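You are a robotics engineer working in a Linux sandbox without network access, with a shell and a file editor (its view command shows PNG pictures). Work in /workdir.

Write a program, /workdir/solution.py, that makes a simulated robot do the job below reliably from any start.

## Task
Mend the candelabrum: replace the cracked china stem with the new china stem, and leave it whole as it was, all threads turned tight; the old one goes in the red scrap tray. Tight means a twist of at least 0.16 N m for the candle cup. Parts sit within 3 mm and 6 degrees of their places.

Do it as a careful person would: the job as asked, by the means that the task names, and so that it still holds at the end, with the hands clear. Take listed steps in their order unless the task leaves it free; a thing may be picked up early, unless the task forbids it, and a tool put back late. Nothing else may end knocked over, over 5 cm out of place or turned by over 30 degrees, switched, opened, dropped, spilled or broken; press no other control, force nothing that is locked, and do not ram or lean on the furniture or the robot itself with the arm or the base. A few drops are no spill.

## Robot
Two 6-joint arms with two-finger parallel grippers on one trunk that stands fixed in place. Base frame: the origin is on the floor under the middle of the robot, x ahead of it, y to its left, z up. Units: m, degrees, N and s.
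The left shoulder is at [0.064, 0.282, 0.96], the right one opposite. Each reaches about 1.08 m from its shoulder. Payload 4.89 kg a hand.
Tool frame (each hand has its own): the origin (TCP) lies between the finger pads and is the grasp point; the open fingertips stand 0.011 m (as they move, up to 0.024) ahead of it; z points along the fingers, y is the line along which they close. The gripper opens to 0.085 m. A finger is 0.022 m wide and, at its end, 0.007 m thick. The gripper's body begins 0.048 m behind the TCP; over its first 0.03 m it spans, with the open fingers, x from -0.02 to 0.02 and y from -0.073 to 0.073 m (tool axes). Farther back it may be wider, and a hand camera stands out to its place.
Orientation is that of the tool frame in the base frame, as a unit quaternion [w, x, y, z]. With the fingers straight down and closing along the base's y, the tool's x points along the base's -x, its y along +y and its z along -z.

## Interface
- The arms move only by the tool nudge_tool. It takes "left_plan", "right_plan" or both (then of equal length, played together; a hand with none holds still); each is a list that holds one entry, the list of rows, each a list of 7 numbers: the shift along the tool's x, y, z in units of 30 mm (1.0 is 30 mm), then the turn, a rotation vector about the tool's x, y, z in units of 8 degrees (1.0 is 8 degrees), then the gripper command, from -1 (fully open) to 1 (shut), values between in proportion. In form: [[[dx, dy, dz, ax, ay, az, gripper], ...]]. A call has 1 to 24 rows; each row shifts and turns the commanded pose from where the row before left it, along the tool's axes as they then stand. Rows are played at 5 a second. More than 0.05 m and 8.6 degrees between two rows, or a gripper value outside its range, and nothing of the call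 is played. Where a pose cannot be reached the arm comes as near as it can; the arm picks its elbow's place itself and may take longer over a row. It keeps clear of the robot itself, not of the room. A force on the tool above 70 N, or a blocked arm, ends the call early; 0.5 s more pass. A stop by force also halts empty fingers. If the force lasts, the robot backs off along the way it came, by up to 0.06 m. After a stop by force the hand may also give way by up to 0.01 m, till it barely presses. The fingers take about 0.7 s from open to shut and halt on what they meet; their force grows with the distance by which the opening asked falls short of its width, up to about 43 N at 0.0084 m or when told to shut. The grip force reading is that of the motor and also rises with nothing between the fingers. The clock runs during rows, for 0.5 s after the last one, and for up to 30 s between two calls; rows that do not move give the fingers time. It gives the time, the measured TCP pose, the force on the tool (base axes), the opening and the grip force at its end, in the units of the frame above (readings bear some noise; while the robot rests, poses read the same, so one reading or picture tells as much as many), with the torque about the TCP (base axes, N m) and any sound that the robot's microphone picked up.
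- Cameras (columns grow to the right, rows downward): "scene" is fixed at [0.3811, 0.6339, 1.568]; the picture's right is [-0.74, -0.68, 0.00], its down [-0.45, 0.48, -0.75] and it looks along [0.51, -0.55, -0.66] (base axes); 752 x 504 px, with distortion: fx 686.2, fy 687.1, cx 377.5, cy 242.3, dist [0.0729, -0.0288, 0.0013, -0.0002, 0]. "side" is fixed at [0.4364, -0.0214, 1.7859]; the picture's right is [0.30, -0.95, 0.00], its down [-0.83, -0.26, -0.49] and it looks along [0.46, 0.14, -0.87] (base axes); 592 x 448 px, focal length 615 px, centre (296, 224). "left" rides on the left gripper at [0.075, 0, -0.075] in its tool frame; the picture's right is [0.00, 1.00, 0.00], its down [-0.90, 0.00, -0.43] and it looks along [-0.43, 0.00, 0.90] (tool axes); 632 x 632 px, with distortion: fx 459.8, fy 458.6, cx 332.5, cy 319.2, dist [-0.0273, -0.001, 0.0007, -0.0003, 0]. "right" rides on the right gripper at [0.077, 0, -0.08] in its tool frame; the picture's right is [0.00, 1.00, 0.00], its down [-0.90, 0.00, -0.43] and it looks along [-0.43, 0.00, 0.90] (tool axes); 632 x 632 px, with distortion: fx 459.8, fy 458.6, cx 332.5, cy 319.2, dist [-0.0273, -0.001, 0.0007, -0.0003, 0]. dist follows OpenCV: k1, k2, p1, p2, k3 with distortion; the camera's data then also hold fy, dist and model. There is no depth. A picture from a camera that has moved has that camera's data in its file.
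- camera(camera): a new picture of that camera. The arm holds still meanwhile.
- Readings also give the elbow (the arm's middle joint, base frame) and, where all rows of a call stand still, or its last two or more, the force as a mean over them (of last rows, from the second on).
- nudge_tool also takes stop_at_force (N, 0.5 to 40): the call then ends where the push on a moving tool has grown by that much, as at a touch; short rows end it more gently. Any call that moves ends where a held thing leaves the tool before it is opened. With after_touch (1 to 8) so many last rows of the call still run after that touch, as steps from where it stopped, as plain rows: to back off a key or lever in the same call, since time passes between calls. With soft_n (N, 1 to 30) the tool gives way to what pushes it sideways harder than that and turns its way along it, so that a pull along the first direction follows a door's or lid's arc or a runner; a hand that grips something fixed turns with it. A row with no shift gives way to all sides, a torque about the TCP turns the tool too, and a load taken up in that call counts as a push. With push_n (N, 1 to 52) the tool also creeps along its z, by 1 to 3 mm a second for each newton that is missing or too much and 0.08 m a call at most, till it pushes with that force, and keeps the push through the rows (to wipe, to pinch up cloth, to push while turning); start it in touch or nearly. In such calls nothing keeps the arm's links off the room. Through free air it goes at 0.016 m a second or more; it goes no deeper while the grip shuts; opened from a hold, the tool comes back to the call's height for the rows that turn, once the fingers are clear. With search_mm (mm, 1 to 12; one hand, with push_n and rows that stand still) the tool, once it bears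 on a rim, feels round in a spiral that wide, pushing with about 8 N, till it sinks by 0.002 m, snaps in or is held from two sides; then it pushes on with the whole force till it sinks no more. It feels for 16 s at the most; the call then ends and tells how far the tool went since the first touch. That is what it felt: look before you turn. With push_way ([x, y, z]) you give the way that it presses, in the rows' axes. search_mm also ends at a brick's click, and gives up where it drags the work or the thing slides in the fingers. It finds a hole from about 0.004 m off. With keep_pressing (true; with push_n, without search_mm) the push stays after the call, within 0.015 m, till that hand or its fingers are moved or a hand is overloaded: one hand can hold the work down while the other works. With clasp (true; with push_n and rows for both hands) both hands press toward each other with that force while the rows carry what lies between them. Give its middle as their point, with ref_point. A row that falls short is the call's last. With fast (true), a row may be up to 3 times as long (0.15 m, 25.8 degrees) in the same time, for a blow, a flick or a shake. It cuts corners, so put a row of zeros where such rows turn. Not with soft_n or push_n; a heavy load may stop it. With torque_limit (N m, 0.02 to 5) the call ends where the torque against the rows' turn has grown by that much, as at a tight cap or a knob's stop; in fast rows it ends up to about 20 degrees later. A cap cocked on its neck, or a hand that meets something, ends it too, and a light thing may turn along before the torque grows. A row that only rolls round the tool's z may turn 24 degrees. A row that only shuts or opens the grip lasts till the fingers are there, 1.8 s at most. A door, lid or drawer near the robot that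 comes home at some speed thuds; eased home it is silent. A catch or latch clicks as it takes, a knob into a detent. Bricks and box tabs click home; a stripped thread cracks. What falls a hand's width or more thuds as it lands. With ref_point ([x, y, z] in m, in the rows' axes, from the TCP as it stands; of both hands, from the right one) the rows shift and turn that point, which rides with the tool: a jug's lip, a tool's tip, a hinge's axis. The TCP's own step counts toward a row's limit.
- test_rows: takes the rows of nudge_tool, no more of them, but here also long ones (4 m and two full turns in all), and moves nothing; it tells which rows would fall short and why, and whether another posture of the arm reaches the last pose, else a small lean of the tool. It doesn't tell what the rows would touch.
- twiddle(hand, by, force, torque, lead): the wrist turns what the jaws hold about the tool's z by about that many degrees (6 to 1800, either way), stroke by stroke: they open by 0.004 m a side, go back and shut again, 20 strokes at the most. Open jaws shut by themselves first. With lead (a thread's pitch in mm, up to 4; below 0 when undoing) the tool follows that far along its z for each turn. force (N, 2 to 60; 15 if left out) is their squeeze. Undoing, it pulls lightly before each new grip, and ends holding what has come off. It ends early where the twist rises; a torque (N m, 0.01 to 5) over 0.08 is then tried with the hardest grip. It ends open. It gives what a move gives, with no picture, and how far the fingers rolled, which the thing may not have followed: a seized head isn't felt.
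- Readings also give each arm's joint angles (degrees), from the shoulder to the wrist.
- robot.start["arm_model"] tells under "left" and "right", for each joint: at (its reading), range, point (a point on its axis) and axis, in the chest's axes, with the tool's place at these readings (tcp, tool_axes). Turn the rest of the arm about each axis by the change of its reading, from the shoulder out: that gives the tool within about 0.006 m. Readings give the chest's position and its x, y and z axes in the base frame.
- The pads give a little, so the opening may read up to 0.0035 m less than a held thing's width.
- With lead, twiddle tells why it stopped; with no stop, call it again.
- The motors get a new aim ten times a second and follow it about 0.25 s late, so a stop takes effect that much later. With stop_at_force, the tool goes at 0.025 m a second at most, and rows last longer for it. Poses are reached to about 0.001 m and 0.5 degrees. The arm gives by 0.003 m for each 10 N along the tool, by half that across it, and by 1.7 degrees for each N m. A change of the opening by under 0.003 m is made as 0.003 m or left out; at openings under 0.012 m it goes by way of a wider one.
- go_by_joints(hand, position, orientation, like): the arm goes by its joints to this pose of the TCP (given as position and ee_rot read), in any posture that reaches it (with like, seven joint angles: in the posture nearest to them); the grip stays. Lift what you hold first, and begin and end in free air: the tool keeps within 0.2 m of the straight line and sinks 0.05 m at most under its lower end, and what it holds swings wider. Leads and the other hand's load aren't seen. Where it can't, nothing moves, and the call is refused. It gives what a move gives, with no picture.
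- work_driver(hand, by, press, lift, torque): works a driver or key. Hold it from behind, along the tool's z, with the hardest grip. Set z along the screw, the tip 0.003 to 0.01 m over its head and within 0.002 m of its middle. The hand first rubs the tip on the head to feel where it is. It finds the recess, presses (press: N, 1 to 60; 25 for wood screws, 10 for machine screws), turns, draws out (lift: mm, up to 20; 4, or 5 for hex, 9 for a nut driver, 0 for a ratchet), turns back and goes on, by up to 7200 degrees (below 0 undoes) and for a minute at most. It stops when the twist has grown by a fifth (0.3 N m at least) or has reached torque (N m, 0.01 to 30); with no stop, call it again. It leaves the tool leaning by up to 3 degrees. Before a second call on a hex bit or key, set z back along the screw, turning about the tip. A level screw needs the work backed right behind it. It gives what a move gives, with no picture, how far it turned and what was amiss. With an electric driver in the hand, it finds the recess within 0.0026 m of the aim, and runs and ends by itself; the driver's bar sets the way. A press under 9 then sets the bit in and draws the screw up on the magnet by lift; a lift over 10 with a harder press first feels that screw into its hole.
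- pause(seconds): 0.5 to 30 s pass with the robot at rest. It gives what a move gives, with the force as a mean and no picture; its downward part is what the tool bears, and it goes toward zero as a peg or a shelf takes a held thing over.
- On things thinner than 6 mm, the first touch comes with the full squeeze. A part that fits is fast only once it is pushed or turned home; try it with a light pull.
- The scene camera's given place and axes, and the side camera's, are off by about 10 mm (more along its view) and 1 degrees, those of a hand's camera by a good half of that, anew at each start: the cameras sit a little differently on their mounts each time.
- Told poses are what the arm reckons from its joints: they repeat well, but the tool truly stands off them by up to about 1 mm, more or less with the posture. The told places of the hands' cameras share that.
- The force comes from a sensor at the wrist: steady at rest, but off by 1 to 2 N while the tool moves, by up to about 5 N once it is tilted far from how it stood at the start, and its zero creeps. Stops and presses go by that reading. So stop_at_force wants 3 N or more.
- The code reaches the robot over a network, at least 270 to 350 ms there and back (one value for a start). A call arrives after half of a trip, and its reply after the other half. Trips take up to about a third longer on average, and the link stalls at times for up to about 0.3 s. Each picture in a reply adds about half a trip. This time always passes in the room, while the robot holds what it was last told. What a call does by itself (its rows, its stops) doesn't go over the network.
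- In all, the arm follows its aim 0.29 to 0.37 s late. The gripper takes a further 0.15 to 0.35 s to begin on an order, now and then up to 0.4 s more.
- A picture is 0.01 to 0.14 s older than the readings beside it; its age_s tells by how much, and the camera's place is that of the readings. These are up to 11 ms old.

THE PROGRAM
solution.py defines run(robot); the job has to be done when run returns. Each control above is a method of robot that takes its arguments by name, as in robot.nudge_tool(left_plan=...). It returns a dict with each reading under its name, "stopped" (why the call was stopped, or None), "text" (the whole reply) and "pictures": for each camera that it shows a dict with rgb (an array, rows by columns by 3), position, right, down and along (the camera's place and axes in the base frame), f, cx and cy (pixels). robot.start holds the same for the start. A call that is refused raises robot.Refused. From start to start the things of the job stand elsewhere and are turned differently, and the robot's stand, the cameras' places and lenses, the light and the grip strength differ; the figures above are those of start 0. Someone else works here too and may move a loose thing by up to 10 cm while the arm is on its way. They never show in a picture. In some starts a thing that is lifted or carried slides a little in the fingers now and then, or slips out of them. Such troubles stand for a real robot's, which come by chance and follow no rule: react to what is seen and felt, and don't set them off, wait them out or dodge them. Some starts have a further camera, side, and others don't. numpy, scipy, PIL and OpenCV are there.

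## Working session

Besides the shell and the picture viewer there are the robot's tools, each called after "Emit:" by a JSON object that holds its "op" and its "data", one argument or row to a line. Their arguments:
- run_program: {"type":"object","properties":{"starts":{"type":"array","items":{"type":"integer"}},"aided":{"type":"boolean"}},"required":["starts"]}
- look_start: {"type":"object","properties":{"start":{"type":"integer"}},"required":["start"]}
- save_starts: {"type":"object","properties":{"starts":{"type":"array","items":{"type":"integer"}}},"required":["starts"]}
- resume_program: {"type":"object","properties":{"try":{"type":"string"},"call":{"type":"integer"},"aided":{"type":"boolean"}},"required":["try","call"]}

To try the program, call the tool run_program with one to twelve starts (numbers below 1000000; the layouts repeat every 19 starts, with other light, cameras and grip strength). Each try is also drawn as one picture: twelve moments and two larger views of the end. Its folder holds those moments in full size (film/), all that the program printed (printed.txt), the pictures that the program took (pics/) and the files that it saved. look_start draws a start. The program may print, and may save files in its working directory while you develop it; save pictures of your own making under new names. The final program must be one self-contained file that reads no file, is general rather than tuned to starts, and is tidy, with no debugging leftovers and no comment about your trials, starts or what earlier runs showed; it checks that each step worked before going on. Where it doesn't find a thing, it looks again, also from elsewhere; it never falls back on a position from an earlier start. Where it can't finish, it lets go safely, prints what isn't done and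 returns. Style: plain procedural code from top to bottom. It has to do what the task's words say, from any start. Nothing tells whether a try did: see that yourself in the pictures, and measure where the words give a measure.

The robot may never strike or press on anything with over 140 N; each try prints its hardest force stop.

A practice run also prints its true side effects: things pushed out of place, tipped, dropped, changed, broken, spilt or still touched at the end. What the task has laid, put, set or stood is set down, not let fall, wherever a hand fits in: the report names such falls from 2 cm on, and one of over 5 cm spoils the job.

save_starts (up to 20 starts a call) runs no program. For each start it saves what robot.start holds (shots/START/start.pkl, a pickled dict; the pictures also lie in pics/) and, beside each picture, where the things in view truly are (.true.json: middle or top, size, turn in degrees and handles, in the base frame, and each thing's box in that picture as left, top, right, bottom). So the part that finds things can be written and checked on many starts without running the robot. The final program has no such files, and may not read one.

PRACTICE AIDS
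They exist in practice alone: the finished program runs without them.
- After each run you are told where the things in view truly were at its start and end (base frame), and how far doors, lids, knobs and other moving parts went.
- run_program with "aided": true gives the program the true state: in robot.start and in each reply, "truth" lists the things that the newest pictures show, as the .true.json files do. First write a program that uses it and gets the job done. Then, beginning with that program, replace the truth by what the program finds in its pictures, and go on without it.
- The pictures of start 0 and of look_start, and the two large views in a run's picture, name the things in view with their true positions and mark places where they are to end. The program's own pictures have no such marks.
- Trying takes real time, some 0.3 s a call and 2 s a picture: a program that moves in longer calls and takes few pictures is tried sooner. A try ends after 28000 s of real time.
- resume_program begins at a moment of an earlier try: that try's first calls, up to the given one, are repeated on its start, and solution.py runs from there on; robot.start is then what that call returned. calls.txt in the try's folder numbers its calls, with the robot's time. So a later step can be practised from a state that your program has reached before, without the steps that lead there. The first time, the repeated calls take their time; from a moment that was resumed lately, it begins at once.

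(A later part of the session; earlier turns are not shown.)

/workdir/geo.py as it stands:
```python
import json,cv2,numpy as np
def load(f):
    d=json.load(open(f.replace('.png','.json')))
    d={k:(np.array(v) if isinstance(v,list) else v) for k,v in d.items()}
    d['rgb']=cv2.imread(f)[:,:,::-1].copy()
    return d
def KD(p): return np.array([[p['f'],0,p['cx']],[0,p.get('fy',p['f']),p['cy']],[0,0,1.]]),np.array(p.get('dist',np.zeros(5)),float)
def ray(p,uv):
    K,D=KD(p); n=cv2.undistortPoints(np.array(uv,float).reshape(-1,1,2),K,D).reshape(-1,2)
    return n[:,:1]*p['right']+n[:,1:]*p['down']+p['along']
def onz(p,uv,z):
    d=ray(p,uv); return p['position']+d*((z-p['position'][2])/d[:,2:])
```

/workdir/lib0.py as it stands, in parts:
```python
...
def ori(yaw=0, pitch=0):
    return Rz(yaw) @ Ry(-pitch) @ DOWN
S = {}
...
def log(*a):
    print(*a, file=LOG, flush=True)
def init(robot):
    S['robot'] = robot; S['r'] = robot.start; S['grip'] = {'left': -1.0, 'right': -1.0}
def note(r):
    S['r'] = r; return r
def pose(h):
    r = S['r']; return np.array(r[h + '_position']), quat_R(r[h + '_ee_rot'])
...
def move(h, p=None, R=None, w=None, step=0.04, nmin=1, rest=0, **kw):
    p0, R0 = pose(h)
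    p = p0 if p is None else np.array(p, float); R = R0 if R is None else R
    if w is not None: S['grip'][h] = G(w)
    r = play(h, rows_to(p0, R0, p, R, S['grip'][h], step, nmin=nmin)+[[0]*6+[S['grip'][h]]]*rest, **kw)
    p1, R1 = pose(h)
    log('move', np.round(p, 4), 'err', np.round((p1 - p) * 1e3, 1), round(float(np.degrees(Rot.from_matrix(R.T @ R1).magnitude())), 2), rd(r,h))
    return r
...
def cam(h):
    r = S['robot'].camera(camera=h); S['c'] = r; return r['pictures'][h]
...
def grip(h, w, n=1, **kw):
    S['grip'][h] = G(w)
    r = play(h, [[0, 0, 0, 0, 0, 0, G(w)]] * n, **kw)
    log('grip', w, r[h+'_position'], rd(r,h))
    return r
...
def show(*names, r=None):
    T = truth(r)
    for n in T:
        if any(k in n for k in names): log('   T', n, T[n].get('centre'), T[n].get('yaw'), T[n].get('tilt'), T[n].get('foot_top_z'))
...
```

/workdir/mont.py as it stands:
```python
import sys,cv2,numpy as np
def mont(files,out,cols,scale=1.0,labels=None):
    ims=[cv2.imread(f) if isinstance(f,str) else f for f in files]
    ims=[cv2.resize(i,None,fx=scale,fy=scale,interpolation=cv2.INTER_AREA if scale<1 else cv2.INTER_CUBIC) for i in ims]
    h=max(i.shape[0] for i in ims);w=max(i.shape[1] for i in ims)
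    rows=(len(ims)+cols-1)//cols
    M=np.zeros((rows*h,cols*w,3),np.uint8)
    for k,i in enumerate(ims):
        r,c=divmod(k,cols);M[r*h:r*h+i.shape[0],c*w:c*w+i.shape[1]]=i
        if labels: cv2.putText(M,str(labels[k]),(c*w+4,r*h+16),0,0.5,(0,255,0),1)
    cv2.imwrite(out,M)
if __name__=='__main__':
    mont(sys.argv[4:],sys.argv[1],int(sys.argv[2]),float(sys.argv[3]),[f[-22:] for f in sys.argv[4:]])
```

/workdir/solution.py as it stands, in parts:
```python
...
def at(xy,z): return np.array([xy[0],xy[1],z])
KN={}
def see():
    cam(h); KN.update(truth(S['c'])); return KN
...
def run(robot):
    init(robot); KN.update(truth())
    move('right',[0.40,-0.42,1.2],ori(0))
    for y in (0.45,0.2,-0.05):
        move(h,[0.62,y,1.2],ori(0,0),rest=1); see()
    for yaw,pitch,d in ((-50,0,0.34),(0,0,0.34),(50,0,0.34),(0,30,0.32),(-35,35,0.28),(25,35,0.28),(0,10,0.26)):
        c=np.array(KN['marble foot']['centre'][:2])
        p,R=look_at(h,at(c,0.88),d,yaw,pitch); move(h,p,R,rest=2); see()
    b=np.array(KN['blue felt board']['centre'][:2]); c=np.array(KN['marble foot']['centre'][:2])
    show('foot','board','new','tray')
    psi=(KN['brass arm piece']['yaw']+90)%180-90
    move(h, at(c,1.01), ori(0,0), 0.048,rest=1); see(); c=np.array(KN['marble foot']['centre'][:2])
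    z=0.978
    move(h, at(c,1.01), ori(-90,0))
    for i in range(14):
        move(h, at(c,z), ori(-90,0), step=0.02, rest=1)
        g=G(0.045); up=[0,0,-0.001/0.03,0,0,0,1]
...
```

```bash
cd /workdir; D=$(ls -d runs/* | tail -1); grep -E '   H|   T|!!!|stopped' $D/log.txt | cut -c1-150 | head -120
```

```text
   T marble foot [0.762, 0.204, 0.859] -94.0 0 [0.769, 0.949]
   T new china stem [0.712, -0.111, 0.809] -105.0 0 [0.769, 0.849]
   T red scrap tray None -90.0 None None
   T blue felt board [0.761, 0.118, 0.773] -90.0 0 [0.76, 0.787]
   H lifted candle cup [  0.1   0.8 -20.1] -119.0 1 w 0.0311
   T marble foot [0.762, 0.204, 0.859] -93.0 0 [0.769, 0.949]
   T brass arm piece [0.762, 0.204, 0.927] -93.0 0 [0.898, 0.956]
   H carried candle cup [ -0.1   1.  -20.2] 151.0 1 w 0.0311
   H low candle cup [  0.5   0.8 -20.3] 151.0 1 w 0.0311
move [0.6855 0.4872 0.8063] err [-0.6 -0.2  4.5] 0.43 F[-0.2, -0.1, 0.4] M[-0.01, -0.01, 0.01] w 0.0311 26.8 t162.9 stopped in row 12 (left hand): the
   H down candle cup [  0.1   1.  -19.8] 151.0 1 w 0.0311
   T candle cup [0.685, 0.488, 0.79] 151.0 0 [0.769, 0.812]
   H gripped drip pan [  0.   -0.3 -15.6] -94.0 1 w 0.0522
   H lifted drip pan [ -0.7  -0.2 -14.9] -94.0 1 w 0.0522
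   H carried drip pan [ -1.    0.4 -15.4] -180.0 1 w 0.0522
   H low drip pan [ -1.2   0.2 -14.7] -180.0 1 w 0.0522
move [0.6872 0.4078 0.787 ] err [0.3 0.2 4.4] 0.23 F[0.0, 0.2, 0.4] M[-0.05, 0.0, 0.0] w 0.0522 26.7 t192.8 stopped in row 11 (left hand): the force o
   H down drip pan [ -0.5   0.  -15.4] -180.0 0 w 0.0522
   T drip pan [0.687, 0.408, 0.776] -180.0 0 [0.769, 0.783]
   H gripped brass arm piece [ 0.  -0.2  3.1] -93.0 0 w 0.0289
   H lifted brass arm piece [ 0.  -0.6  2.7] -93.0 1 w 0.0289
   H carried brass arm piece [ 0.4 -0.5  3.3] -89.0 0 w 0.0289
   H low brass arm piece [-0.6  0.1  3.4] -89.0 1 w 0.0289
move [0.8306 0.3969 0.7901] err [-0.4  0.3 22.2] 0.3 F[0.2, -0.1, -2.6] M[-0.01, 0.04, 0.01] w 0.0289 26.8 t220.8 stopped in row 9 (left hand): the fo
   H down brass arm piece [-0.2 -0.2  2.7] -89.0 1 w 0.0289
   T brass arm piece [0.831, 0.391, 0.814] -90.0 12 [0.761, 0.866]
   H gripped brass collar [  0.6   0.7 -17. ] -93.0 0 w 0.0359
   H lifted brass collar [  1.    0.8 -17.5] -93.0 1 w 0.0359
   H carried brass collar [  0.4   0.6 -16.8] -93.0 1 w 0.0359
   H low brass collar [  0.8   0.7 -16.6] -93.0 0 w 0.0359
move [0.6852 0.3273 0.7894] err [-0.2 -0.3  4.6] 0.36 F[-0.3, 0.0, 0.5] M[-0.01, -0.04, 0.01] w 0.0359 26.7 t250.8 stopped in row 12 (left hand): the 
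   H down brass collar [  0.   1. -17.] -93.0 0 w 0.0359
   T brass collar [0.685, 0.328, 0.777] -93.0 0 [0.769, 0.785]
   H gripped cracked china stem [  3.6   0.1 -37. ] -93.0 1 w 0.0285
   H lifted cracked china stem [  3.1  -1.2 -37.2] -93.0 0 w 0.0285
   H carried cracked china stem [  3.2  -1.8 -36.5] -117.0 0 w 0.0285
   H low cracked china stem [  2.9  -1.9 -36.9] -116.0 0 w 0.0285
   T red scrap tray [0.788, -0.217, 0.782] -90.0 0 [0.769, 0.795]
move [ 0.7856 -0.2149  0.8458] err [ 0.4 -0.   4.2] 0.38 F[-1.4, 1.3, -0.2] M[-0.23, -0.22, -0.01] w 0.0285 26.1 t281.4 stopped in row 13 (left hand):
   H down cracked china stem [  3.   -2.1 -37. ] -117.0 0 w 0.0285
   T cracked china stem [0.789, -0.217, 0.813] -117.0 0 [0.773, 0.853]
   H gripped new china stem [  2.7  -2.1 -37.2] -105.0 0 w 0.0274
   H lifted new china stem [  3.1  -1.8 -37.2] -106.0 1 w 0.0274
   H carried new china stem [  0.6   0.2 -36.9] -85.0 4 w 0.0274
   H over new china stem [  0.9   0.2 -37.6] -84.0 4 w 0.0274
move [0.7614 0.2038 1.0178] err [-0.3  0.   8.4] 0.39 F[-1.9, 1.8, -1.1] M[-0.23, -0.38, -0.1] w 0.0274 26.4 t308.6 stopped in row 9 (left hand): the 
   H entered new china stem [  0.9   0.2 -37.2] -85.0 4 w 0.0274
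move [0.7614 0.2038 0.8758] err [ 0.6 -0.1  5.7] 0.39 F[3.2, 0.0, -1.1] M[-0.21, -0.36, -0.08] w 0.0274 27.5 t314.1 stopped in row 8 (left hand): the 
   H down new china stem [ -1.    0.3 -35.5] -85.0 1 w 0.0274
   T marble foot [0.762, 0.204, 0.859] -93.0 0 [0.769, 0.949]
   T new china stem [0.762, 0.204, 0.843] -84.0 0 [0.803, 0.883]
   H gripped brass collar [  1.    0.8 -17.1] -93.0 0 w 0.0359
   H lifted brass collar [  1.1   0.8 -17.6] -94.0 0 w 0.0359
   H carried brass collar [  1.2   0.2 -16.7] -94.0 0 w 0.0359
   T marble foot [0.762, 0.204, 0.859] -93.0 0 [0.769, 0.949]
   H over brass collar [  1.4   0.4 -16.8] -94.0 0 w 0.0359
   H entered brass collar [  1.2   0.4 -17. ] -94.0 0 w 0.0359
move [0.7608 0.2038 0.9034] err [ 0.2 -0.2  4.7] 0.38 F[-0.6, 0.2, 0.1] M[-0.05, -0.07, 0.01] w 0.0359 27.2 t351.6 stopped in row 10 (left hand): the 
   H down brass collar [  1.    0.4 -17.1] -93.0 0 w 0.0359
   T marble foot [0.762, 0.204, 0.859] -93.0 0 [0.769, 0.949]
   T brass collar [0.762, 0.204, 0.891] -93.0 0 [0.883, 0.899]
   H gripped brass arm piece [-0.4 -0.2 19. ] -90.0 12 w 0.0289
   H lifted brass arm piece [-0.3  0.  18.2] -90.0 12 w 0.0289
   H carried brass arm piece [-0.4 -0.8 18.3] -94.0 12 w 0.0289
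   T marble foot [0.762, 0.204, 0.859] -93.0 0 [0.769, 0.949]
   H over brass arm piece [ 0.1 -0.4 18.2] -94.0 11 w 0.0289
   H entered brass arm piece [-0.3 -0.6 19.1] -94.0 12 w 0.0289
move [0.7624 0.2048 0.9201] err [ 0.1 -2.6 28.8] 0.93 F[0.0, 0.1, 0.7] M[-0.07, 0.01, 0.0] w 0.0285 27.4 t384.7 stopped in row 1 (left hand): the forc
   H down brass arm piece [ 1.5 19.8 24.1] -96.0 21 w 0.0285
   T marble foot [0.762, 0.204, 0.859] -94.0 0 [0.769, 0.949]
   T brass arm piece [0.61, 0.194, 0.736] -48.0 125 [0.624, 0.848]
   H gripped drip pan [ -1.4   0.4 -16. ] -180.0 1 w 0.0525
   H lifted drip pan [ -0.8   0.6 -15.3] -180.0 1 w 0.0525
   H carried drip pan [ -0.6  -0.2 -15.3] -94.0 1 w 0.0525
   T marble foot [0.762, 0.204, 0.859] -94.0 0 [0.769, 0.949]
   H over drip pan [ -0.7  -0.3 -15.7] -94.0 1 w 0.0525
   H entered drip pan [ -0.3  -0.3 -15.4] -94.0 1 w 0.0525
   H down drip pan [ -0.5  -0.3 -15.7] -94.0 1 w 0.0525
   T marble foot [0.762, 0.204, 0.859] -94.0 0 [0.769, 0.949]
   T drip pan [0.762, 0.204, 0.906] -95.0 0 [0.899, 0.913]
   H gripped candle cup [ -0.2  -0.2 -19.2] 151.0 1 w 0.0311
   H lifted candle cup [ -0.5   3.5 -38.7] 146.0 7 w 0.0311
   H carried candle cup [ -2.1   6.  -38.6] -124.0 17 w 0.0311
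   T marble foot [0.763, 0.203, 0.86] -94.0 1 [0.768, 0.952]
   H over candle cup [ -2.5  11.9 -34.2] -129.0 39 w 0.0311
move [0.7651 0.197  0.9823] err [-0.2 -1.  13.9] 0.3 F[-4.5, 2.0, 1.3] M[0.07, 0.19, 0.04] w 0.0311 26.9 t450.3 stopped in row 1 (left hand): the forc
   H entered candle cup [ -2.9  12.  -33.2] -129.0 40 w 0.0311
   T marble foot [0.763, 0.205, 0.859] -94.0 0 [0.769, 0.949]
   T brass arm piece [0.92, -0.057, 0.046] -179.0 170 [-0.003, 0.094]
   T candle cup [0.768, 0.186, 0.961] 50.0 41 [0.93, 0.992]
   T marble foot [0.763, 0.205, 0.859] -94.0 0 [0.769, 0.949]
   T brass arm piece [0.92, -0.057, 0.046] -179.0 170 [-0.003, 0.094]
   T candle cup [0.787, 0.033, 0.783] 45.0 85 [0.762, 0.804]
   T marble foot [0.763, 0.205, 0.859] -94.0 0 [0.769, 0.949]
   T brass arm piece [0.92, -0.057, 0.046] -179.0 170 [-0.003, 0.094]
   T candle cup [0.787, 0.033, 0.783] 45.0 85 [0.762, 0.804]
   T marble foot [0.763, 0.205, 0.859] -94.0 0 [0.769, 0.949]
   T brass arm piece [0.92, -0.057, 0.046] -179.0 170 [-0.003, 0.094]
   T candle cup [0.787, 0.033, 0.783] 45.0 85 [0.762, 0.804]
   T marble foot [0.763, 0.205, 0.859] -94.0 0 [0.769, 0.949]
   T brass arm piece [0.92, -0.057, 0.046] -179.0 170 [-0.003, 0.094]
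   T candle cup [0.787, 0.033, 0.783] 45.0 85 [0.762, 0.804]
   T marble foot [0.763, 0.205, 0.859] -94.0 0 [0.769, 0.949]
   T brass arm piece [0.92, -0.057, 0.046] -179.0 170 [-0.003, 0.094]
   T candle cup [0.787, 0.033, 0.783] 45.0 85 [0.762, 0.804]
   T marble foot [0.763, 0.205, 0.859] -94.0 0 [0.769, 0.949]
   T brass arm piece [0.92, -0.057, 0.046] -179.0 170 [-0.003, 0.094]
   T candle cup [0.787, 0.033, 0.783] 45.0 85 [0.762, 0.804]
   T marble foot [0.763, 0.205, 0.859] -94.0 0 [0.769, 0.949]
   T brass arm piece [0.92, -0.057, 0.046] -179.0 170 [-0.003, 0.094]
   T candle cup [0.787, 0.033, 0.783] 45.0 85 [0.762, 0.804]
   T marble foot [0.763, 0.205, 0.859] -94.0 0 [0.769, 0.949]
   T brass arm piece [0.92, -0.057, 0.046] -179.0 170 [-0.003, 0.094]
   T candle cup [0.787, 0.033, 0.783] 45.0 85 [0.762, 0.804]
   T marble foot [0.763, 0.205, 0.859] -94.0 0 [0.769, 0.949]
   T brass arm piece [0.92, -0.057, 0.046] -179.0 170 [-0.003, 0.094]
   T candle cup [0.787, 0.033, 0.783] 45.0 85 [0.762, 0.804]
   T marble foot [0.763, 0.205, 0.859] -94.0 0 [0.769, 0.949]
   T brass arm piece [0.92, -0.057, 0.046] -179.0 170 [-0.003, 0.094]
   T candle cup [0.787, 0.033, 0.783] 45.0 85 [0.762, 0.804]
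```

```bash
cd /workdir; cp ex.py aided1.py; awk '$2>205 && $2<222' runs/008_start2/calls.txt | tr '\n' ';'; cat > ex.py <<'E'
h='left'; F=0.769
def run(robot):
    init(robot); S['grip'][h]=1
    p,R=pose(h); log(p, S['r']['left_width'])
    move(h,[0.79,0.40,0.90],R,rest=1); cam(h); show('arm',r=S['c'])
    move(h,[0.79,0.40,0.802],R,step=0.02,rest=2)
    move(h,[0.79,0.40,0.79],R,step=0.0008,stop_at_force=4); show('arm')
    grip(h,0.034); show('arm'); grip(h,0.05); show('arm'); move(h,[0.79,0.40,0.90],R,rest=1); show('arm')
    for i in range(3): note(robot.pause(seconds=10)); show('arm')
    cam(h)
    r=robot.test_rows(left_plan=[[[-10,0,0,0,0,0,0],[-1,0,0,0,0,0,0]]]); log(r.keys()); log(r['text'])
    r=robot.test_rows(left_plan=[[[1,0,0,0,0,0,0],[0,0,0,0,0,25,0]]]); log(r)
E
cat lib0.py ex.py > solution.py
```

```text
84 206.8 s nudge_tool;85 209.8 s nudge_tool;86 210.1 s camera;87 212.7 s nudge_tool;88 213.0 s camera;89 216.2 s nudge_tool;90 216.5 s camera;91 218.2 s nudge_tool;92 220.8 s nudge_tool;
```

Emit:
{"op": "resume_program", "data": {
  "try": "runs/008_start2",
  "call": 87,
  "aided": true
}}

```text
start 2: the program ran to its end; ended at 259 s after 13 calls; force stops 0; side effects: none; picture: runs/009_start2/film.png
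truly, at the start (base frame, m): marble foot middle [0.762, 0.204, 0.859], turned -94.0 degrees; new china stem middle [0.712, -0.111, 0.809], turned -105.0 degrees; brass collar middle [0.762, 0.204, 0.891], turned -94.0 degrees; brass arm piece middle [0.762, 0.204, 0.927], turned -94.0 degrees; drip pan middle [0.762, 0.204, 0.93], turned -94.0 degrees; candle cup middle [0.762, 0.204, 0.958], turned -94.0 degrees; cracked china stem middle [0.762, 0.204, 0.843], turned -94.0 degrees; red scrap tray top [0.788, -0.217, 0.773], turned -90.0 degrees
truly, at the end (base frame, m): marble foot middle [0.762, 0.204, 0.859], turned -93.0 degrees; new china stem middle [0.712, -0.111, 0.809], turned -105.0 degrees; brass collar middle [0.762, 0.204, 0.891], turned -93.0 degrees; brass arm piece middle [0.791, 0.4, 0.798], turned -89.0 degrees; drip pan middle [0.687, 0.408, 0.776], turned -180.0 degrees; candle cup middle [0.685, 0.488, 0.79], turned 151.0 degrees; cracked china stem middle [0.762, 0.204, 0.843], turned -93.0 degrees; red scrap tray top [0.788, -0.217, 0.773], turned -90.0 degrees; dull gold ring middle [0.95, 0.57, 0.764], turned 90.0 degrees; dull flower brooch middle [1.0, 0.51, 0.764], turned 90.0 degrees; blue felt board middle [0.761, 0.118, 0.773], turned -90.0 degrees; rubber stamp middle [1.11, 0.35, 0.797], turned -90.0 degrees; dull gold bangle middle [0.97, 0.66, 0.765], turned 90.0 degrees; jewelry bath lid middle [1.222, 0.52, 0.879], turned to -0.0 degrees (shut 0.0, open 105.0)
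truly, parts that move: jewelry bath switch turns from 0 (shut) to 50 (open) degrees: -0 at the start, -0 to -0 on the way, -0 at the end; jewelry bath lid turns from 0 (shut) to 105 (open) degrees: -0 at the start, -0 to -0 on the way, -0 at the end
```

```bash
cd /workdir; D=$(ls -d runs/* | tail -1); cut -c1-400 $D/log.txt; P=runs/008_start2/pics; python3 mont.py v/a.png 5 0.6 $(ls $P/*_left.png | sed -n 2,11p)
```

```text
[0.8297 0.3975 0.9958] 0.0289
move [0.79 0.4  0.9 ] err [-1.3 -0.4 -0.1] 0.0 F[0.2, 0.0, -2.9] M[-0.01, 0.03, 0.0] w 0.0289 27.2 t214.5 
   T brass arm piece [0.789, 0.4, 0.903] -89.0 0 [0.874, 0.932]
move [0.79  0.4   0.802] err [ 0.1 -0.1 -0.2] 0.0 F[0.14, 0.08, -3.06] M[-0.05, -0.01, 0.0] w 0.0289 27.0 t217.4 
move [0.79 0.4  0.79] err [ 0.5 -0.1  4.7] 0.0 F[0.1, 0.0, -2.7] M[-0.02, 0.02, 0.0] w 0.0289 27.1 t220.6 stopped in row 12 (left hand): the force on the tool changed by as much as was asked; the commanded pose now lies on the row's line, as far along as the tool got
   T brass arm piece [0.79, 0.4, 0.798] -89.0 0 [0.769, 0.827]
grip 0.034 [0.7906, 0.4, 0.7948] F[0.05, 0.08, -0.73] M[-0.01, 0.02, 0.01] w 0.0344 0.1 t222.2 
   T brass arm piece [0.791, 0.4, 0.798] -89.0 2 [0.768, 0.827]
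grip 0.05 [0.7895, 0.3999, 0.7942] F[-2.16, 0.28, -0.38] M[-0.06, 0.12, 0.01] w 0.0503 0.1 t223.8 
   T brass arm piece [0.791, 0.4, 0.798] -89.0 2 [0.768, 0.827]
move [0.79 0.4  0.9 ] err [0.8 0.  0.8] 0.11 F[-0.2, 0.2, -0.8] M[-0.04, -0.02, -0.01] w 0.0507 0.2 t225.6 
   T brass arm piece [0.791, 0.4, 0.798] -89.0 2 [0.768, 0.827]
   T brass arm piece [0.791, 0.4, 0.798] -89.0 2 [0.768, 0.827]
   T brass arm piece [0.791, 0.4, 0.798] -89.0 2 [0.768, 0.827]
   T brass arm piece [0.791, 0.4, 0.798] -89.0 2 [0.768, 0.827]
dict_keys(['stopped', 'text', 'every row is in reach', 'truth', 'pictures'])
every row is in reach
{'stopped': None, 'text': 'every row is in reach', 'every row is in reach': '', 'truth': [{'name': 'marble foot', 'centre': [0.762, 0.204, 0.859], 'size': [0.122, 0.122, 0.18], 'yaw': -93.0, 'tilt': 0, 'foot_top_z': [0.769, 0.949]}, {'name': 'new china stem', 'centre': [0.712, -0.111, 0.809], 'size': [0.043, 0.043, 0.08], 'yaw': -105.0, 'tilt': 0, 'foot_top_z': [0.769, 0.849]}, {'name': 'brass col
```

View /workdir/v/a.png

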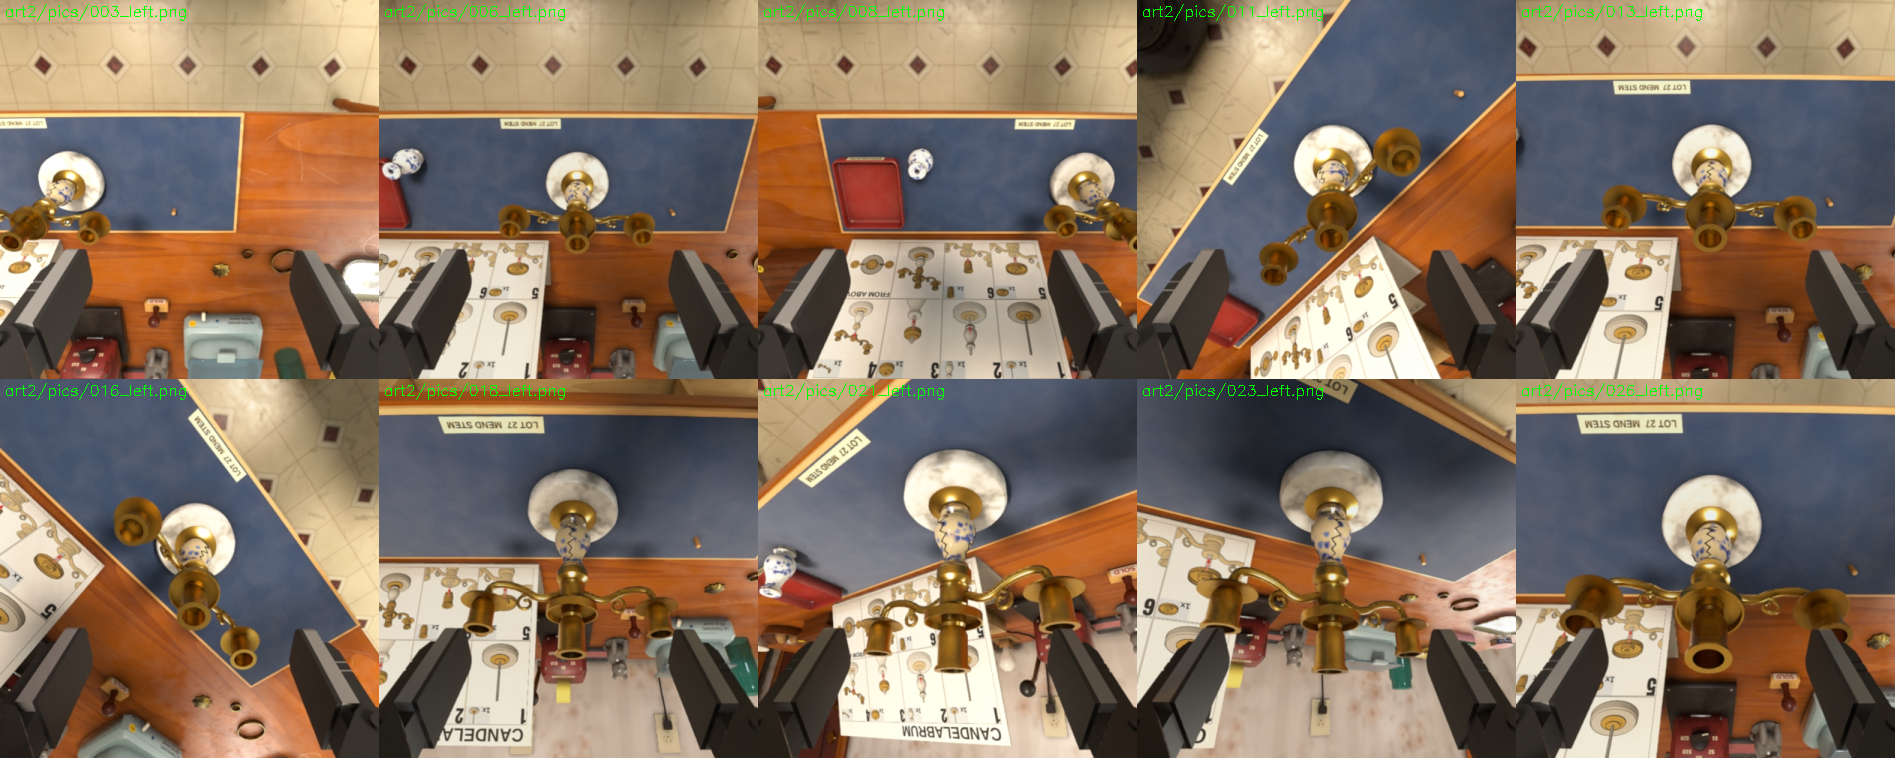

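```bash
cd /workdir; python3 - <<'E'
s=open('aided1.py').read()
i=s.index("    b=np.array(KN['blue felt board']")
s=s[:i]+"""    move(h, at(c,1.01), ori(0,0), 0.048,rest=2); see()
    move(h, at(c,1.01), ori(0,0), 0.0,rest=4); see()
    import json; json.dump(KN,open('truth.json','w')); json.dump({k:v for k,v in S['r'].items() if k.startswith('left')},open('last.json','w'))
"""
open('ex.py','w').write(s)
E
cat lib0.py ex.py > solution.py
```

```text
(no output)
```

Emit:
{"op": "run_program", "data": {
  "starts": [0,1,5,6,12,17],
  "aided": true
}}

```text
start 0: the program ran to its end; ended at 39 s after 25 calls; force stops 0; side effects: none; picture: runs/010_start0/film.png
truly, at the start (base frame, m): marble foot middle [0.857, 0.267, 0.859], turned -122.0 degrees; new china stem middle [0.844, 0.109, 0.809], turned -76.0 degrees; brass collar middle [0.857, 0.267, 0.891], turned -122.0 degrees; brass arm piece middle [0.857, 0.267, 0.927], turned -122.0 degrees; drip pan middle [0.857, 0.267, 0.93], turned -122.0 degrees; candle cup middle [0.857, 0.267, 0.958], turned -122.0 degrees; cracked china stem middle [0.857, 0.267, 0.843], turned -122.0 degrees; red scrap tray top [0.885, -0.074, 0.773], turned 142.0 degrees
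truly, at the end (base frame, m): marble foot middle [0.857, 0.267, 0.859], turned -122.0 degrees; new china stem middle [0.844, 0.109, 0.809], turned -76.0 degrees; brass collar middle [0.857, 0.267, 0.891], turned -122.0 degrees; brass arm piece middle [0.857, 0.267, 0.927], turned -122.0 degrees; drip pan middle [0.857, 0.267, 0.93], turned -122.0 degrees; candle cup middle [0.857, 0.267, 0.958], turned -122.0 degrees; cracked china stem middle [0.857, 0.267, 0.843], turned -122.0 degrees; red scrap tray top [0.885, -0.074, 0.773], turned 142.0 degrees; blue felt board middle [0.875, 0.15, 0.773], turned -90.0 degrees; candelabrum leaflet middle [1.08, -0.02, 0.905], turned -90.0 degrees; red scrap tray middle [0.885, -0.074, 0.782], turned 142.0 degrees; rubber stamp middle [1.21, 0.4, 0.797], turned -90.0 degrees

start 1: the program ran to its end; ended at 40 s after 25 calls; force stops 0; side effects: none; picture: runs/010_start1/film.png
truly, at the start (base frame, m): marble foot middle [0.741, 0.326, 0.859], turned -122.0 degrees; new china stem middle [0.787, 0.13, 0.809], turned -102.0 degrees; brass collar middle [0.741, 0.326, 0.891], turned -122.0 degrees; brass arm piece middle [0.741, 0.326, 0.927], turned -122.0 degrees; drip pan middle [0.741, 0.326, 0.93], turned -122.0 degrees; candle cup middle [0.741, 0.326, 0.958], turned -122.0 degrees; cracked china stem middle [0.741, 0.326, 0.843], turned -122.0 degrees; red scrap tray top [0.789, -0.045, 0.773], turned -90.0 degrees
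truly, at the end (base frame, m): marble foot middle [0.741, 0.326, 0.859], turned -122.0 degrees; new china stem middle [0.787, 0.13, 0.809], turned -102.0 degrees; brass collar middle [0.741, 0.326, 0.891], turned -122.0 degrees; brass arm piece middle [0.741, 0.326, 0.927], turned -122.0 degrees; drip pan middle [0.741, 0.326, 0.93], turned -122.0 degrees; candle cup middle [0.741, 0.326, 0.958], turned -122.0 degrees; cracked china stem middle [0.741, 0.326, 0.843], turned -122.0 degrees; red scrap tray top [0.789, -0.045, 0.773], turned -90.0 degrees; blue felt board middle [0.763, 0.29, 0.773], turned -90.0 degrees; candelabrum leaflet middle [0.98, 0.08, 0.905], turned -90.0 degrees; red scrap tray middle [0.789, -0.045, 0.782], turned -90.0 degrees

start 5: the program ran to its end; ended at 38 s after 25 calls; force stops 0; side effects: none; picture: runs/010_start5/film.png
truly, at the start (base frame, m): marble foot middle [0.672, 0.121, 0.859], turned -75.0 degrees; new china stem middle [0.802, -0.027, 0.809], turned -172.0 degrees; brass collar middle [0.672, 0.121, 0.891], turned -75.0 degrees; brass arm piece middle [0.672, 0.121, 0.927], turned -75.0 degrees; drip pan middle [0.672, 0.121, 0.93], turned -75.0 degrees; candle cup middle [0.672, 0.121, 0.958], turned -75.0 degrees; cracked china stem middle [0.672, 0.121, 0.843], turned -75.0 degrees; red scrap tray top [0.75, -0.235, 0.773], turned -90.0 degrees; red scrap tray middle [0.75, -0.235, 0.782], turned -90.0 degrees; blue felt board middle [0.725, 0.1, 0.773], turned -90.0 degrees
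truly, at the end (base frame, m): marble foot middle [0.672, 0.121, 0.859], turned -75.0 degrees; new china stem middle [0.802, -0.027, 0.809], turned -172.0 degrees; brass collar middle [0.672, 0.121, 0.891], turned -75.0 degrees; brass arm piece middle [0.672, 0.121, 0.927], turned -75.0 degrees; drip pan middle [0.672, 0.121, 0.93], turned -75.0 degrees; candle cup middle [0.672, 0.121, 0.958], turned -75.0 degrees; cracked china stem middle [0.672, 0.121, 0.843], turned -75.0 degrees; red scrap tray top [0.75, -0.235, 0.773], turned -90.0 degrees; blue felt board middle [0.725, 0.1, 0.773], turned -90.0 degrees; candelabrum leaflet middle [0.93, -0.07, 0.905], turned -90.0 degrees; red scrap tray middle [0.75, -0.235, 0.782], turned -90.0 degrees

start 6: the program ran to its end; ended at 37 s after 25 calls; force stops 0; side effects: none; picture: runs/010_start6/film.png
truly, at the start (base frame, m): marble foot middle [0.803, 0.069, 0.859], turned -47.0 degrees; new china stem middle [0.874, 0.204, 0.809], turned 47.0 degrees; brass collar middle [0.803, 0.069, 0.891], turned -47.0 degrees; brass arm piece middle [0.803, 0.069, 0.927], turned -47.0 degrees; drip pan middle [0.803, 0.069, 0.93], turned -47.0 degrees; candle cup middle [0.803, 0.069, 0.958], turned -47.0 degrees; cracked china stem middle [0.803, 0.069, 0.843], turned -47.0 degrees; red scrap tray top [0.845, -0.238, 0.773], turned -90.0 degrees; blue felt board middle [0.821, 0.097, 0.773], turned -90.0 degrees
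truly, at the end (base frame, m): marble foot middle [0.803, 0.069, 0.859], turned -47.0 degrees; new china stem middle [0.874, 0.204, 0.809], turned 47.0 degrees; brass collar middle [0.803, 0.069, 0.891], turned -47.0 degrees; brass arm piece middle [0.803, 0.069, 0.927], turned -47.0 degrees; drip pan middle [0.803, 0.069, 0.93], turned -47.0 degrees; candle cup middle [0.803, 0.069, 0.958], turned -47.0 degrees; cracked china stem middle [0.803, 0.069, 0.843], turned -47.0 degrees; red scrap tray top [0.845, -0.238, 0.773], turned -90.0 degrees; blue felt board middle [0.821, 0.097, 0.773], turned -90.0 degrees; candelabrum leaflet middle [1.03, -0.07, 0.905], turned -90.0 degrees; red scrap tray middle [0.845, -0.238, 0.782], turned -90.0 degrees

start 12: the program ran to its end; ended at 40 s after 25 calls; force stops 0; side effects: none; picture: runs/010_start12/film.png
truly, at the start (base frame, m): marble foot middle [0.877, 0.117, 0.859], turned -101.0 degrees; new china stem middle [0.763, 0.114, 0.809], turned -52.0 degrees; brass collar middle [0.877, 0.117, 0.891], turned -101.0 degrees; brass arm piece middle [0.877, 0.117, 0.927], turned -101.0 degrees; drip pan middle [0.877, 0.117, 0.93], turned -101.0 degrees; candle cup middle [0.877, 0.117, 0.958], turned -101.0 degrees; cracked china stem middle [0.877, 0.117, 0.843], turned -101.0 degrees; red scrap tray top [0.831, -0.108, 0.773], turned 62.0 degrees
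truly, at the end (base frame, m): marble foot middle [0.877, 0.117, 0.859], turned -101.0 degrees; new china stem middle [0.763, 0.114, 0.809], turned -52.0 degrees; brass collar middle [0.877, 0.117, 0.891], turned -101.0 degrees; brass arm piece middle [0.877, 0.117, 0.927], turned -101.0 degrees; drip pan middle [0.877, 0.117, 0.93], turned -101.0 degrees; candle cup middle [0.877, 0.117, 0.958], turned -101.0 degrees; cracked china stem middle [0.877, 0.117, 0.843], turned -101.0 degrees; red scrap tray top [0.831, -0.108, 0.773], turned 62.0 degrees; blue felt board middle [0.825, 0.1, 0.773], turned -90.0 degrees; candelabrum leaflet middle [1.03, -0.07, 0.905], turned -90.0 degrees; red scrap tray middle [0.831, -0.108, 0.782], turned 62.0 degrees; lot card middle [1.14, 0.02, 0.76], turned -90.0 degrees; ticket press lever middle [1.247, 0.11, 0.934], turned to -0.0 degrees (shut 0.0, open 45.0); price dial middle [1.256, 0.18, 0.842], turned to -100.0 degrees (shut -100.0, open 100.0); rubber stamp middle [1.16, 0.35, 0.797], turned -90.0 degrees
truly, parts that move: ticket press lever turns from 0 (shut) to 45 (open) degrees: -0 at the start, -0 to -0 on the way, -0 at the end; price dial turns from -100 (shut) to 100 (open) degrees: -100 at the start, -100 to -100 on the way, -100 at the end

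start 17: the program ran to its end; ended at 41 s after 25 calls; force stops 0; side effects: none; picture: runs/010_start17/film.png
truly, at the start (base frame, m): marble foot middle [0.738, 0.315, 0.859], turned -92.0 degrees; new china stem middle [0.863, 0.247, 0.809], turned 110.0 degrees; brass collar middle [0.738, 0.315, 0.891], turned -92.0 degrees; brass arm piece middle [0.738, 0.315, 0.927], turned -92.0 degrees; drip pan middle [0.738, 0.315, 0.93], turned -92.0 degrees; candle cup middle [0.738, 0.315, 0.958], turned -92.0 degrees; cracked china stem middle [0.738, 0.315, 0.843], turned -92.0 degrees; red scrap tray top [0.789, -0.109, 0.773], turned -90.0 degrees
truly, at the end (base frame, m): marble foot middle [0.738, 0.315, 0.859], turned -92.0 degrees; new china stem middle [0.863, 0.247, 0.809], turned 110.0 degrees; brass collar middle [0.738, 0.315, 0.891], turned -92.0 degrees; brass arm piece middle [0.738, 0.315, 0.927], turned -92.0 degrees; drip pan middle [0.738, 0.315, 0.93], turned -92.0 degrees; candle cup middle [0.738, 0.315, 0.958], turned -92.0 degrees; cracked china stem middle [0.738, 0.315, 0.843], turned -92.0 degrees; red scrap tray top [0.789, -0.109, 0.773], turned -90.0 degrees; blue felt board middle [0.767, 0.227, 0.773], turned -90.0 degrees; candelabrum leaflet middle [0.98, 0.03, 0.905], turned -90.0 degrees
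```

```bash
cd /workdir; ls -d runs/*; for d in $(ls -d runs/* | tail -6); do stat -c '%y' $d/pics/000_left.png $d/film.png | cut -c12-19 | tr '\n' ' '; tail -2 $d/log.txt | head -1 | cut -c1-200; done
```

```text
runs/002_start2
runs/003_start2
runs/004_start2
runs/005_start2
runs/006_start2
runs/007_start2
runs/008_start2
runs/009_start2
runs/010_start0
runs/010_start1
runs/010_start12
runs/010_start17
runs/010_start5
runs/010_start6
00:00:00 00:00:00 move [0.857 0.267 1.01 ] err [ 0.5 -0.7  0.3] 0.41 F[-0.14, 0.16, 1.03] M[-0.01, 0.05, 0.01] w 0.0484 0.0 t35.7 
00:00:00 00:00:00 move [0.741 0.326 1.01 ] err [-0.1  0.3 -1. ] 0.36 F[-0.74, 0.51, 0.24] M[-0.07, -0.14, 0.01] w 0.0485 0.1 t36.8 
00:00:00 00:00:00 move [0.877 0.117 1.01 ] err [ 0.1 -0.3  0. ] 0.26 F[-0.41, 0.46, 1.35] M[-0.01, 0.13, 0.01] w 0.0484 0.1 t36.2 
00:00:00 00:00:00 move [0.738 0.315 1.01 ] err [ 0.5  0.  -0.1] 0.16 F[-0.17, -0.1, 0.42] M[-0.03, -0.01, 0.01] w 0.0484 0.0 t37.5 
00:00:00 00:00:00 move [0.672 0.121 1.01 ] err [-0.5  0.1 -0.9] 0.34 F[0.19, -0.23, 0.32] M[0.03, -0.02, -0.01] w 0.0485 0.0 t34.8 
00:00:00 00:00:00 move [0.803 0.069 1.01 ] err [ 0.7  0.  -0.1] 0.34 F[-0.08, -0.07, 0.58] M[0.0, 0.06, 0.01] w 0.0484 0.1 t34.3 
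```

```bash
cd /workdir; cat > cal.py <<'E'
import glob,sys,time,pickle
from geo import *
from scipy.spatial.transform import Rotation as Rot
from scipy.optimize import least_squares
from scipy.sparse import coo_matrix
from scipy.sparse.csgraph import connected_components
def axes(p):
    U,_,V=np.linalg.svd(np.stack([p['right'],p['down'],p['along']],1)); return U@V
def features(p):
    g=cv2.cvtColor(p['rgb'],cv2.COLOR_RGB2GRAY)
    m=np.full(g.shape,255,np.uint8); m[385:,:190]=0; m[385:,-190:]=0
    g=cv2.createCLAHE(2.0,(6,6)).apply(g)
    k,d=cv2.SIFT_create(2000,contrastThreshold=0.02).detectAndCompute(g,m)
    d=np.sqrt(d/d.sum(1,keepdims=True))
    K,D=KD(p); n=cv2.undistortPoints(np.array([a.pt for a in k]).reshape(-1,1,2),K,D).reshape(-1,2)
    return np.c_[n,np.ones(len(n))],d.astype(np.float32)
def calibrate(pics,verbose=True):
    Fs=[features(p) for p in pics]; Rs=np.array([axes(p) for p in pics]); Cs=np.array([p['position'] for p in pics])
    off=np.cumsum([0]+[len(f[0]) for f in Fs]); N=np.concatenate([f[0] for f in Fs]); V=np.repeat(np.arange(len(pics)),np.diff(off))
    pairs=[]
    for i in range(len(pics)):
        for j in range(i):
            sim=Fs[i][1]@Fs[j][1].T
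            b=Cs[i]-Cs[j]
            if np.linalg.norm(b)<0.02: continue
            n=np.cross(b,Fs[i][0]@Rs[i].T); n/=np.linalg.norm(n,axis=1,keepdims=True)
            sim[np.abs(n@(Fs[j][0]@Rs[j].T).T)>0.06]=0
            a=np.arange(len(sim)); best=sim.argmax(1); s1=sim[a,best]; back=sim.argmax(0); sim[a,best]=0
            ok=(back[best]==a)&(1-s1<0.55*(1-sim.max(1)))&(s1>0.9)
            pairs.append(np.c_[a[ok]+off[i],best[ok]+off[j]])
    pairs=np.concatenate(pairs)
    def cams(x): return Cs+Rs@x[:3],Rs@Rot.from_rotvec(x[3:6]).as_matrix()
    def epi(x):
        C,R=cams(x); d=np.einsum('nij,nj->ni',R[V[pairs.ravel()]],N[pairs.ravel()]).reshape(-1,2,3); b=C[V[pairs[:,0]]]-C[V[pairs[:,1]]]
        n0=np.cross(b,d[:,0]); n1=np.cross(b,d[:,1])
        return 460*(n0*d[:,1]).sum(1)/np.sqrt((n0**2).sum(1)+(n1**2).sum(1))
    x=np.zeros(6)
    for sc in (4,1.0): x=least_squares(epi,x,loss='cauchy',f_scale=sc,x_scale=0.01).x
    e=epi(x); n0=len(pairs); pairs=pairs[np.abs(e)<1.5]; xe=x.copy()
    _,lab=connected_components(coo_matrix((np.ones(len(pairs)),pairs.T),(len(N),len(N))),directed=False)
    obs=np.unique(pairs)
    def resid(x,obs,per=False):
        _,t=np.unique(lab[obs],return_inverse=True)
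        C,R=cams(x)
        if per:
            y=x[6:].reshape(-1,6); C=C+y[:,:3]; R=Rot.from_rotvec(y[:,3:]).as_matrix()@R
        C=C[V[obs]]; R=R[V[obs]]
        A=np.stack([R[:,:,0]-N[obs,:1]*R[:,:,2],R[:,:,1]-N[obs,1:2]*R[:,:,2]],1)
        w=np.ones(len(obs))
        for it in range(2):
            Q=np.einsum('nki,nkj->nij',A,A)*w[:,None,None]; H=np.zeros((t.max()+1,3,3)); g=np.zeros((t.max()+1,3))
            np.add.at(H,t,Q); np.add.at(g,t,np.einsum('nij,nj->ni',Q,C))
            X=np.linalg.solve(H+1e-9*np.eye(3),g[...,None])[...,0]; z=((X[t]-C)*R[:,:,2]).sum(1); w=1/np.maximum(z,0.05)**2
        r=460*np.einsum('nki,ni->nk',A,X[t]-C)/np.maximum(z,0.05)[:,None]
        return r,X,t,z
    r,X,t,z=resid(x,obs); bad=np.unique(t[(np.linalg.norm(r,axis=1)>2.5)|(z<0.1)]); obs=obs[~np.isin(t,bad)]
    x1=least_squares(lambda x:resid(x,obs)[0].ravel(),x,loss='cauchy',f_scale=0.5,x_scale=0.01).x
    r1=resid(x1,obs)[0]
    sg=np.tile([0.0003]*3+[0.0008]*3,len(pics))
    def f(x):
        r=resid(x,obs,True)[0].ravel()/0.3
        return np.r_[np.sign(r)*np.sqrt(np.log1p(r*r)),x[6:]/sg]
    s=least_squares(f,np.r_[x1,np.zeros(6*len(pics))],x_scale=0.001,max_nfev=15); x2=s.x
    r2,X,t,z=resid(x2,obs,True)
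    if verbose:
        fm=lambda x:str(np.round(np.r_[x[:3]*1e3,np.degrees(x[3:6])],2))
        print(' pairs',n0,len(pairs),'obs',len(obs),'med',np.round([np.median(np.abs(r1)),np.median(np.abs(r2))],3),'per-view',np.round(x2[6:].reshape(-1,6).std(0)*[1e3,1e3,1e3,57,57,57],2))
        print('  epi',fm(xe),'ba',fm(x1),'ba+',fm(x2),'sd',fm(np.sqrt(np.diag(np.linalg.inv(s.jac.T@s.jac)))))
    return xe,x1,x2[:6],X
if __name__=='__main__':
    np.set_printoptions(suppress=True,linewidth=200)
    out={}
    for d in ['runs/008_start2']+sorted(glob.glob('runs/010*')):
        pics=[load(f) for f in sorted(glob.glob(d+'/pics/*_left.png'))[1:11]]
        t=time.time(); print(d); out[d]=calibrate(pics); X=out[d][3]; zz=X[:,2]
        print('  table z',np.median(zz[np.abs(zz-0.76)<0.004]),np.median(zz[np.abs(zz)<0.05]),'t',round(time.time()-t,1))
    pickle.dump(out,open('cal.pkl','wb'))
E
python3 cal.py
```

```text
runs/008_start2
 pairs 4028 3414 obs 3495 med [0.133 0.106] per-view [0.14 0.12 0.14 0.01 0.02 0.01]
  epi [ 2.22 -1.52 -0.84 -0.19  0.38 -0.34] ba [ 2.21 -1.46 -0.89 -0.17  0.39 -0.34] ba+ [ 2.5  -1.59 -1.03 -0.2   0.4  -0.35] sd [0.26 0.32 0.45 0.03 0.03 0.04]
  table z 0.7605918347049045 -0.0001528555286373908 t 4.8
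runs/010_start0
 pairs 4047 3310 obs 3377 med [0.128 0.116] per-view [0.1  0.1  0.11 0.01 0.01 0.02]
  epi [ -3.84  -1.07 -18.93  -0.15   0.24   0.01] ba [ -3.88  -1.03 -19.07  -0.15   0.24   0.01] ba+ [ -4.03  -0.96 -19.53  -0.15   0.24  -0.02] sd [0.27 0.33 0.42 0.03 0.03 0.04]
  table z 0.7601028591080284 0.0010670861428757725 t 4.2
runs/010_start1
 pairs 3791 3075 obs 3160 med [0.159 0.111] per-view [0.12 0.13 0.18 0.02 0.02 0.01]
  epi [ 5.98  2.55  0.54  0.08 -0.02  0.11] ba [ 6.04  2.5   0.59  0.08 -0.02  0.09] ba+ [ 6.3   2.72  0.99  0.12 -0.02  0.07] sd [0.26 0.32 0.47 0.03 0.03 0.04]
  table z 0.7605649217514392 -0.0017683941961009727 t 4.3
runs/010_start12
 pairs 3220 2588 obs 2975 med [0.126 0.097] per-view [0.09 0.12 0.11 0.01 0.02 0.02]
  epi [ 7.69  3.89  2.43  0.35  0.16 -0.35] ba [ 7.63  3.99  2.45  0.36  0.17 -0.33] ba+ [ 7.35  4.18  2.19  0.37  0.17 -0.38] sd [0.3  0.35 0.42 0.04 0.03 0.04]
  table z 0.7603876279952526 0.000534033104462319 t 4.7
runs/010_start17
 pairs 3747 2975 obs 3061 med [0.127 0.11 ] per-view [0.11 0.07 0.17 0.02 0.01 0.02]
  epi [  5.23   2.37 -13.41  -0.06   0.04  -0.16] ba [  5.2    2.21 -13.3   -0.07   0.04  -0.16] ba+ [  5.27   2.96 -14.35  -0.02  -0.01  -0.14] sd [0.27 0.32 0.48 0.03 0.03 0.04]
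  table z 0.7601180038088048 0.001647757025582338 t 3.8
runs/010_start5
 pairs 3680 2922 obs 3105 med [0.114 0.091] per-view [0.11 0.13 0.19 0.02 0.01 0.01]
  epi [-0.99  3.87  0.93  0.23  0.18  0.03] ba [-0.98  3.84  1.06  0.22  0.19  0.01] ba+ [-0.87  4.08  0.6   0.22  0.2   0.  ] sd [0.26 0.33 0.51 0.03 0.03 0.04]
  table z 0.7593992698551728 -0.0002267910159529986 t 3.1
runs/010_start6
 pairs 4849 4141 obs 4054 med [0.135 0.109] per-view [0.1  0.12 0.15 0.02 0.01 0.01]
  epi [  1.19  -1.08 -14.56  -0.13  -0.65   0.03] ba [  1.21  -0.89 -14.6   -0.11  -0.65   0.03] ba+ [  1.29  -0.54 -14.83  -0.11  -0.65   0.05] sd [0.27 0.33 0.44 0.03 0.03 0.04]
  table z 0.7598971846705402 0.0027003704311976875 t 4.7
```

```bash
cd /workdir; cat > chk.py <<'E'
from cal import *
from mont import mont
import json
np.set_printoptions(suppress=True,linewidth=200)
CAL=pickle.load(open('cal.pkl','rb'))
def fix(p,x):
    p=dict(p); R=axes(p); p['position']=p['position']+R@x[:3]; R=R@Rot.from_rotvec(x[3:6]).as_matrix()
    p['right'],p['down'],p['along']=R.T; return p
def proj(p,X):
    K,D=KD(p); Xc=(np.asarray(X,float).reshape(-1,3)-p['position'])@axes(p)
    return cv2.projectPoints(Xc,np.zeros(3),np.zeros(3),K,D)[0].reshape(-1,2)
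def ortho(p,O,U,V,nu,nv):
    u,v=np.meshgrid(nu,nv); X=O+u[...,None]*U+v[...,None]*V
    m=proj(p,X).reshape(*u.shape,2).astype(np.float32)
    return cv2.remap(p['rgb'],m[...,0],m[...,1],cv2.INTER_CUBIC)[:,:,::-1].copy()
if __name__=='__main__':
  ims=[]
  for d in sorted(glob.glob('runs/010*')):
    L=json.load(open(d+'/last.json')); q=L['left_ee_rot']; R=Rot.from_quat(q[1:]+q[:1]).as_matrix(); t=np.array(L['left_position'])
    f=sorted(glob.glob(d+'/pics/*_left.png'))[-2:]
    p0=load(f[1]); M=axes(p0).T@R; m=axes(p0).T@(t-p0['position'])
    print(d,np.round(R.T@(p0['position']-t),4),np.round(R.T@axes(p0),3).T.ravel(),L['left_width'])
    for ff in f:
        p0=load(ff); p=fix(p0,CAL[d][1]); Rt=axes(p0)@M; tt=p0['position']+axes(p0)@m
        s=0.0002
        im=ortho(p,tt+Rt[:,0]*0.011,Rt[:,1],Rt[:,2],np.arange(-0.04,0.04,s),np.arange(0.035,-0.03,-s))
        im=np.clip(im*1.6,0,255).astype(np.uint8)
        for y in np.arange(-0.04,0.04,0.01): im[:,int(round((y+0.04)/s))][::4]=(0,255,0)
        for z in np.arange(-0.02,0.035,0.01): im[int(round((0.035-z)/s))][::4]=(0,255,0)
        ims.append(im)
  mont(ims,'v/a.png',4)
E
python3 chk.py
```

```text
runs/010_start0 [ 0.0744 -0.0003 -0.0748] [-0.     1.    -0.    -0.903 -0.    -0.43  -0.43   0.     0.903] 0.0
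runs/010_start1 [ 0.0768 -0.0001 -0.0798] [-0.001  1.    -0.001 -0.902 -0.001 -0.431 -0.431  0.001  0.902] 0.0
runs/010_start12 [ 0.0774 -0.0001 -0.0798] [-0.     1.    -0.002 -0.903 -0.001 -0.431 -0.431  0.002  0.903] 0.0
runs/010_start17 [ 0.0769 -0.0002 -0.0795] [ 0.001  1.    -0.002 -0.902  0.    -0.431 -0.431  0.002  0.902] 0.0
runs/010_start5 [ 0.0766  0.0002 -0.0799] [ 0.     1.    -0.    -0.903  0.    -0.43  -0.43   0.     0.903] 0.0
runs/010_start6 [ 0.0764  0.0002 -0.0791] [-0.002  1.    -0.    -0.903 -0.002 -0.429 -0.429 -0.001  0.903] 0.0
```

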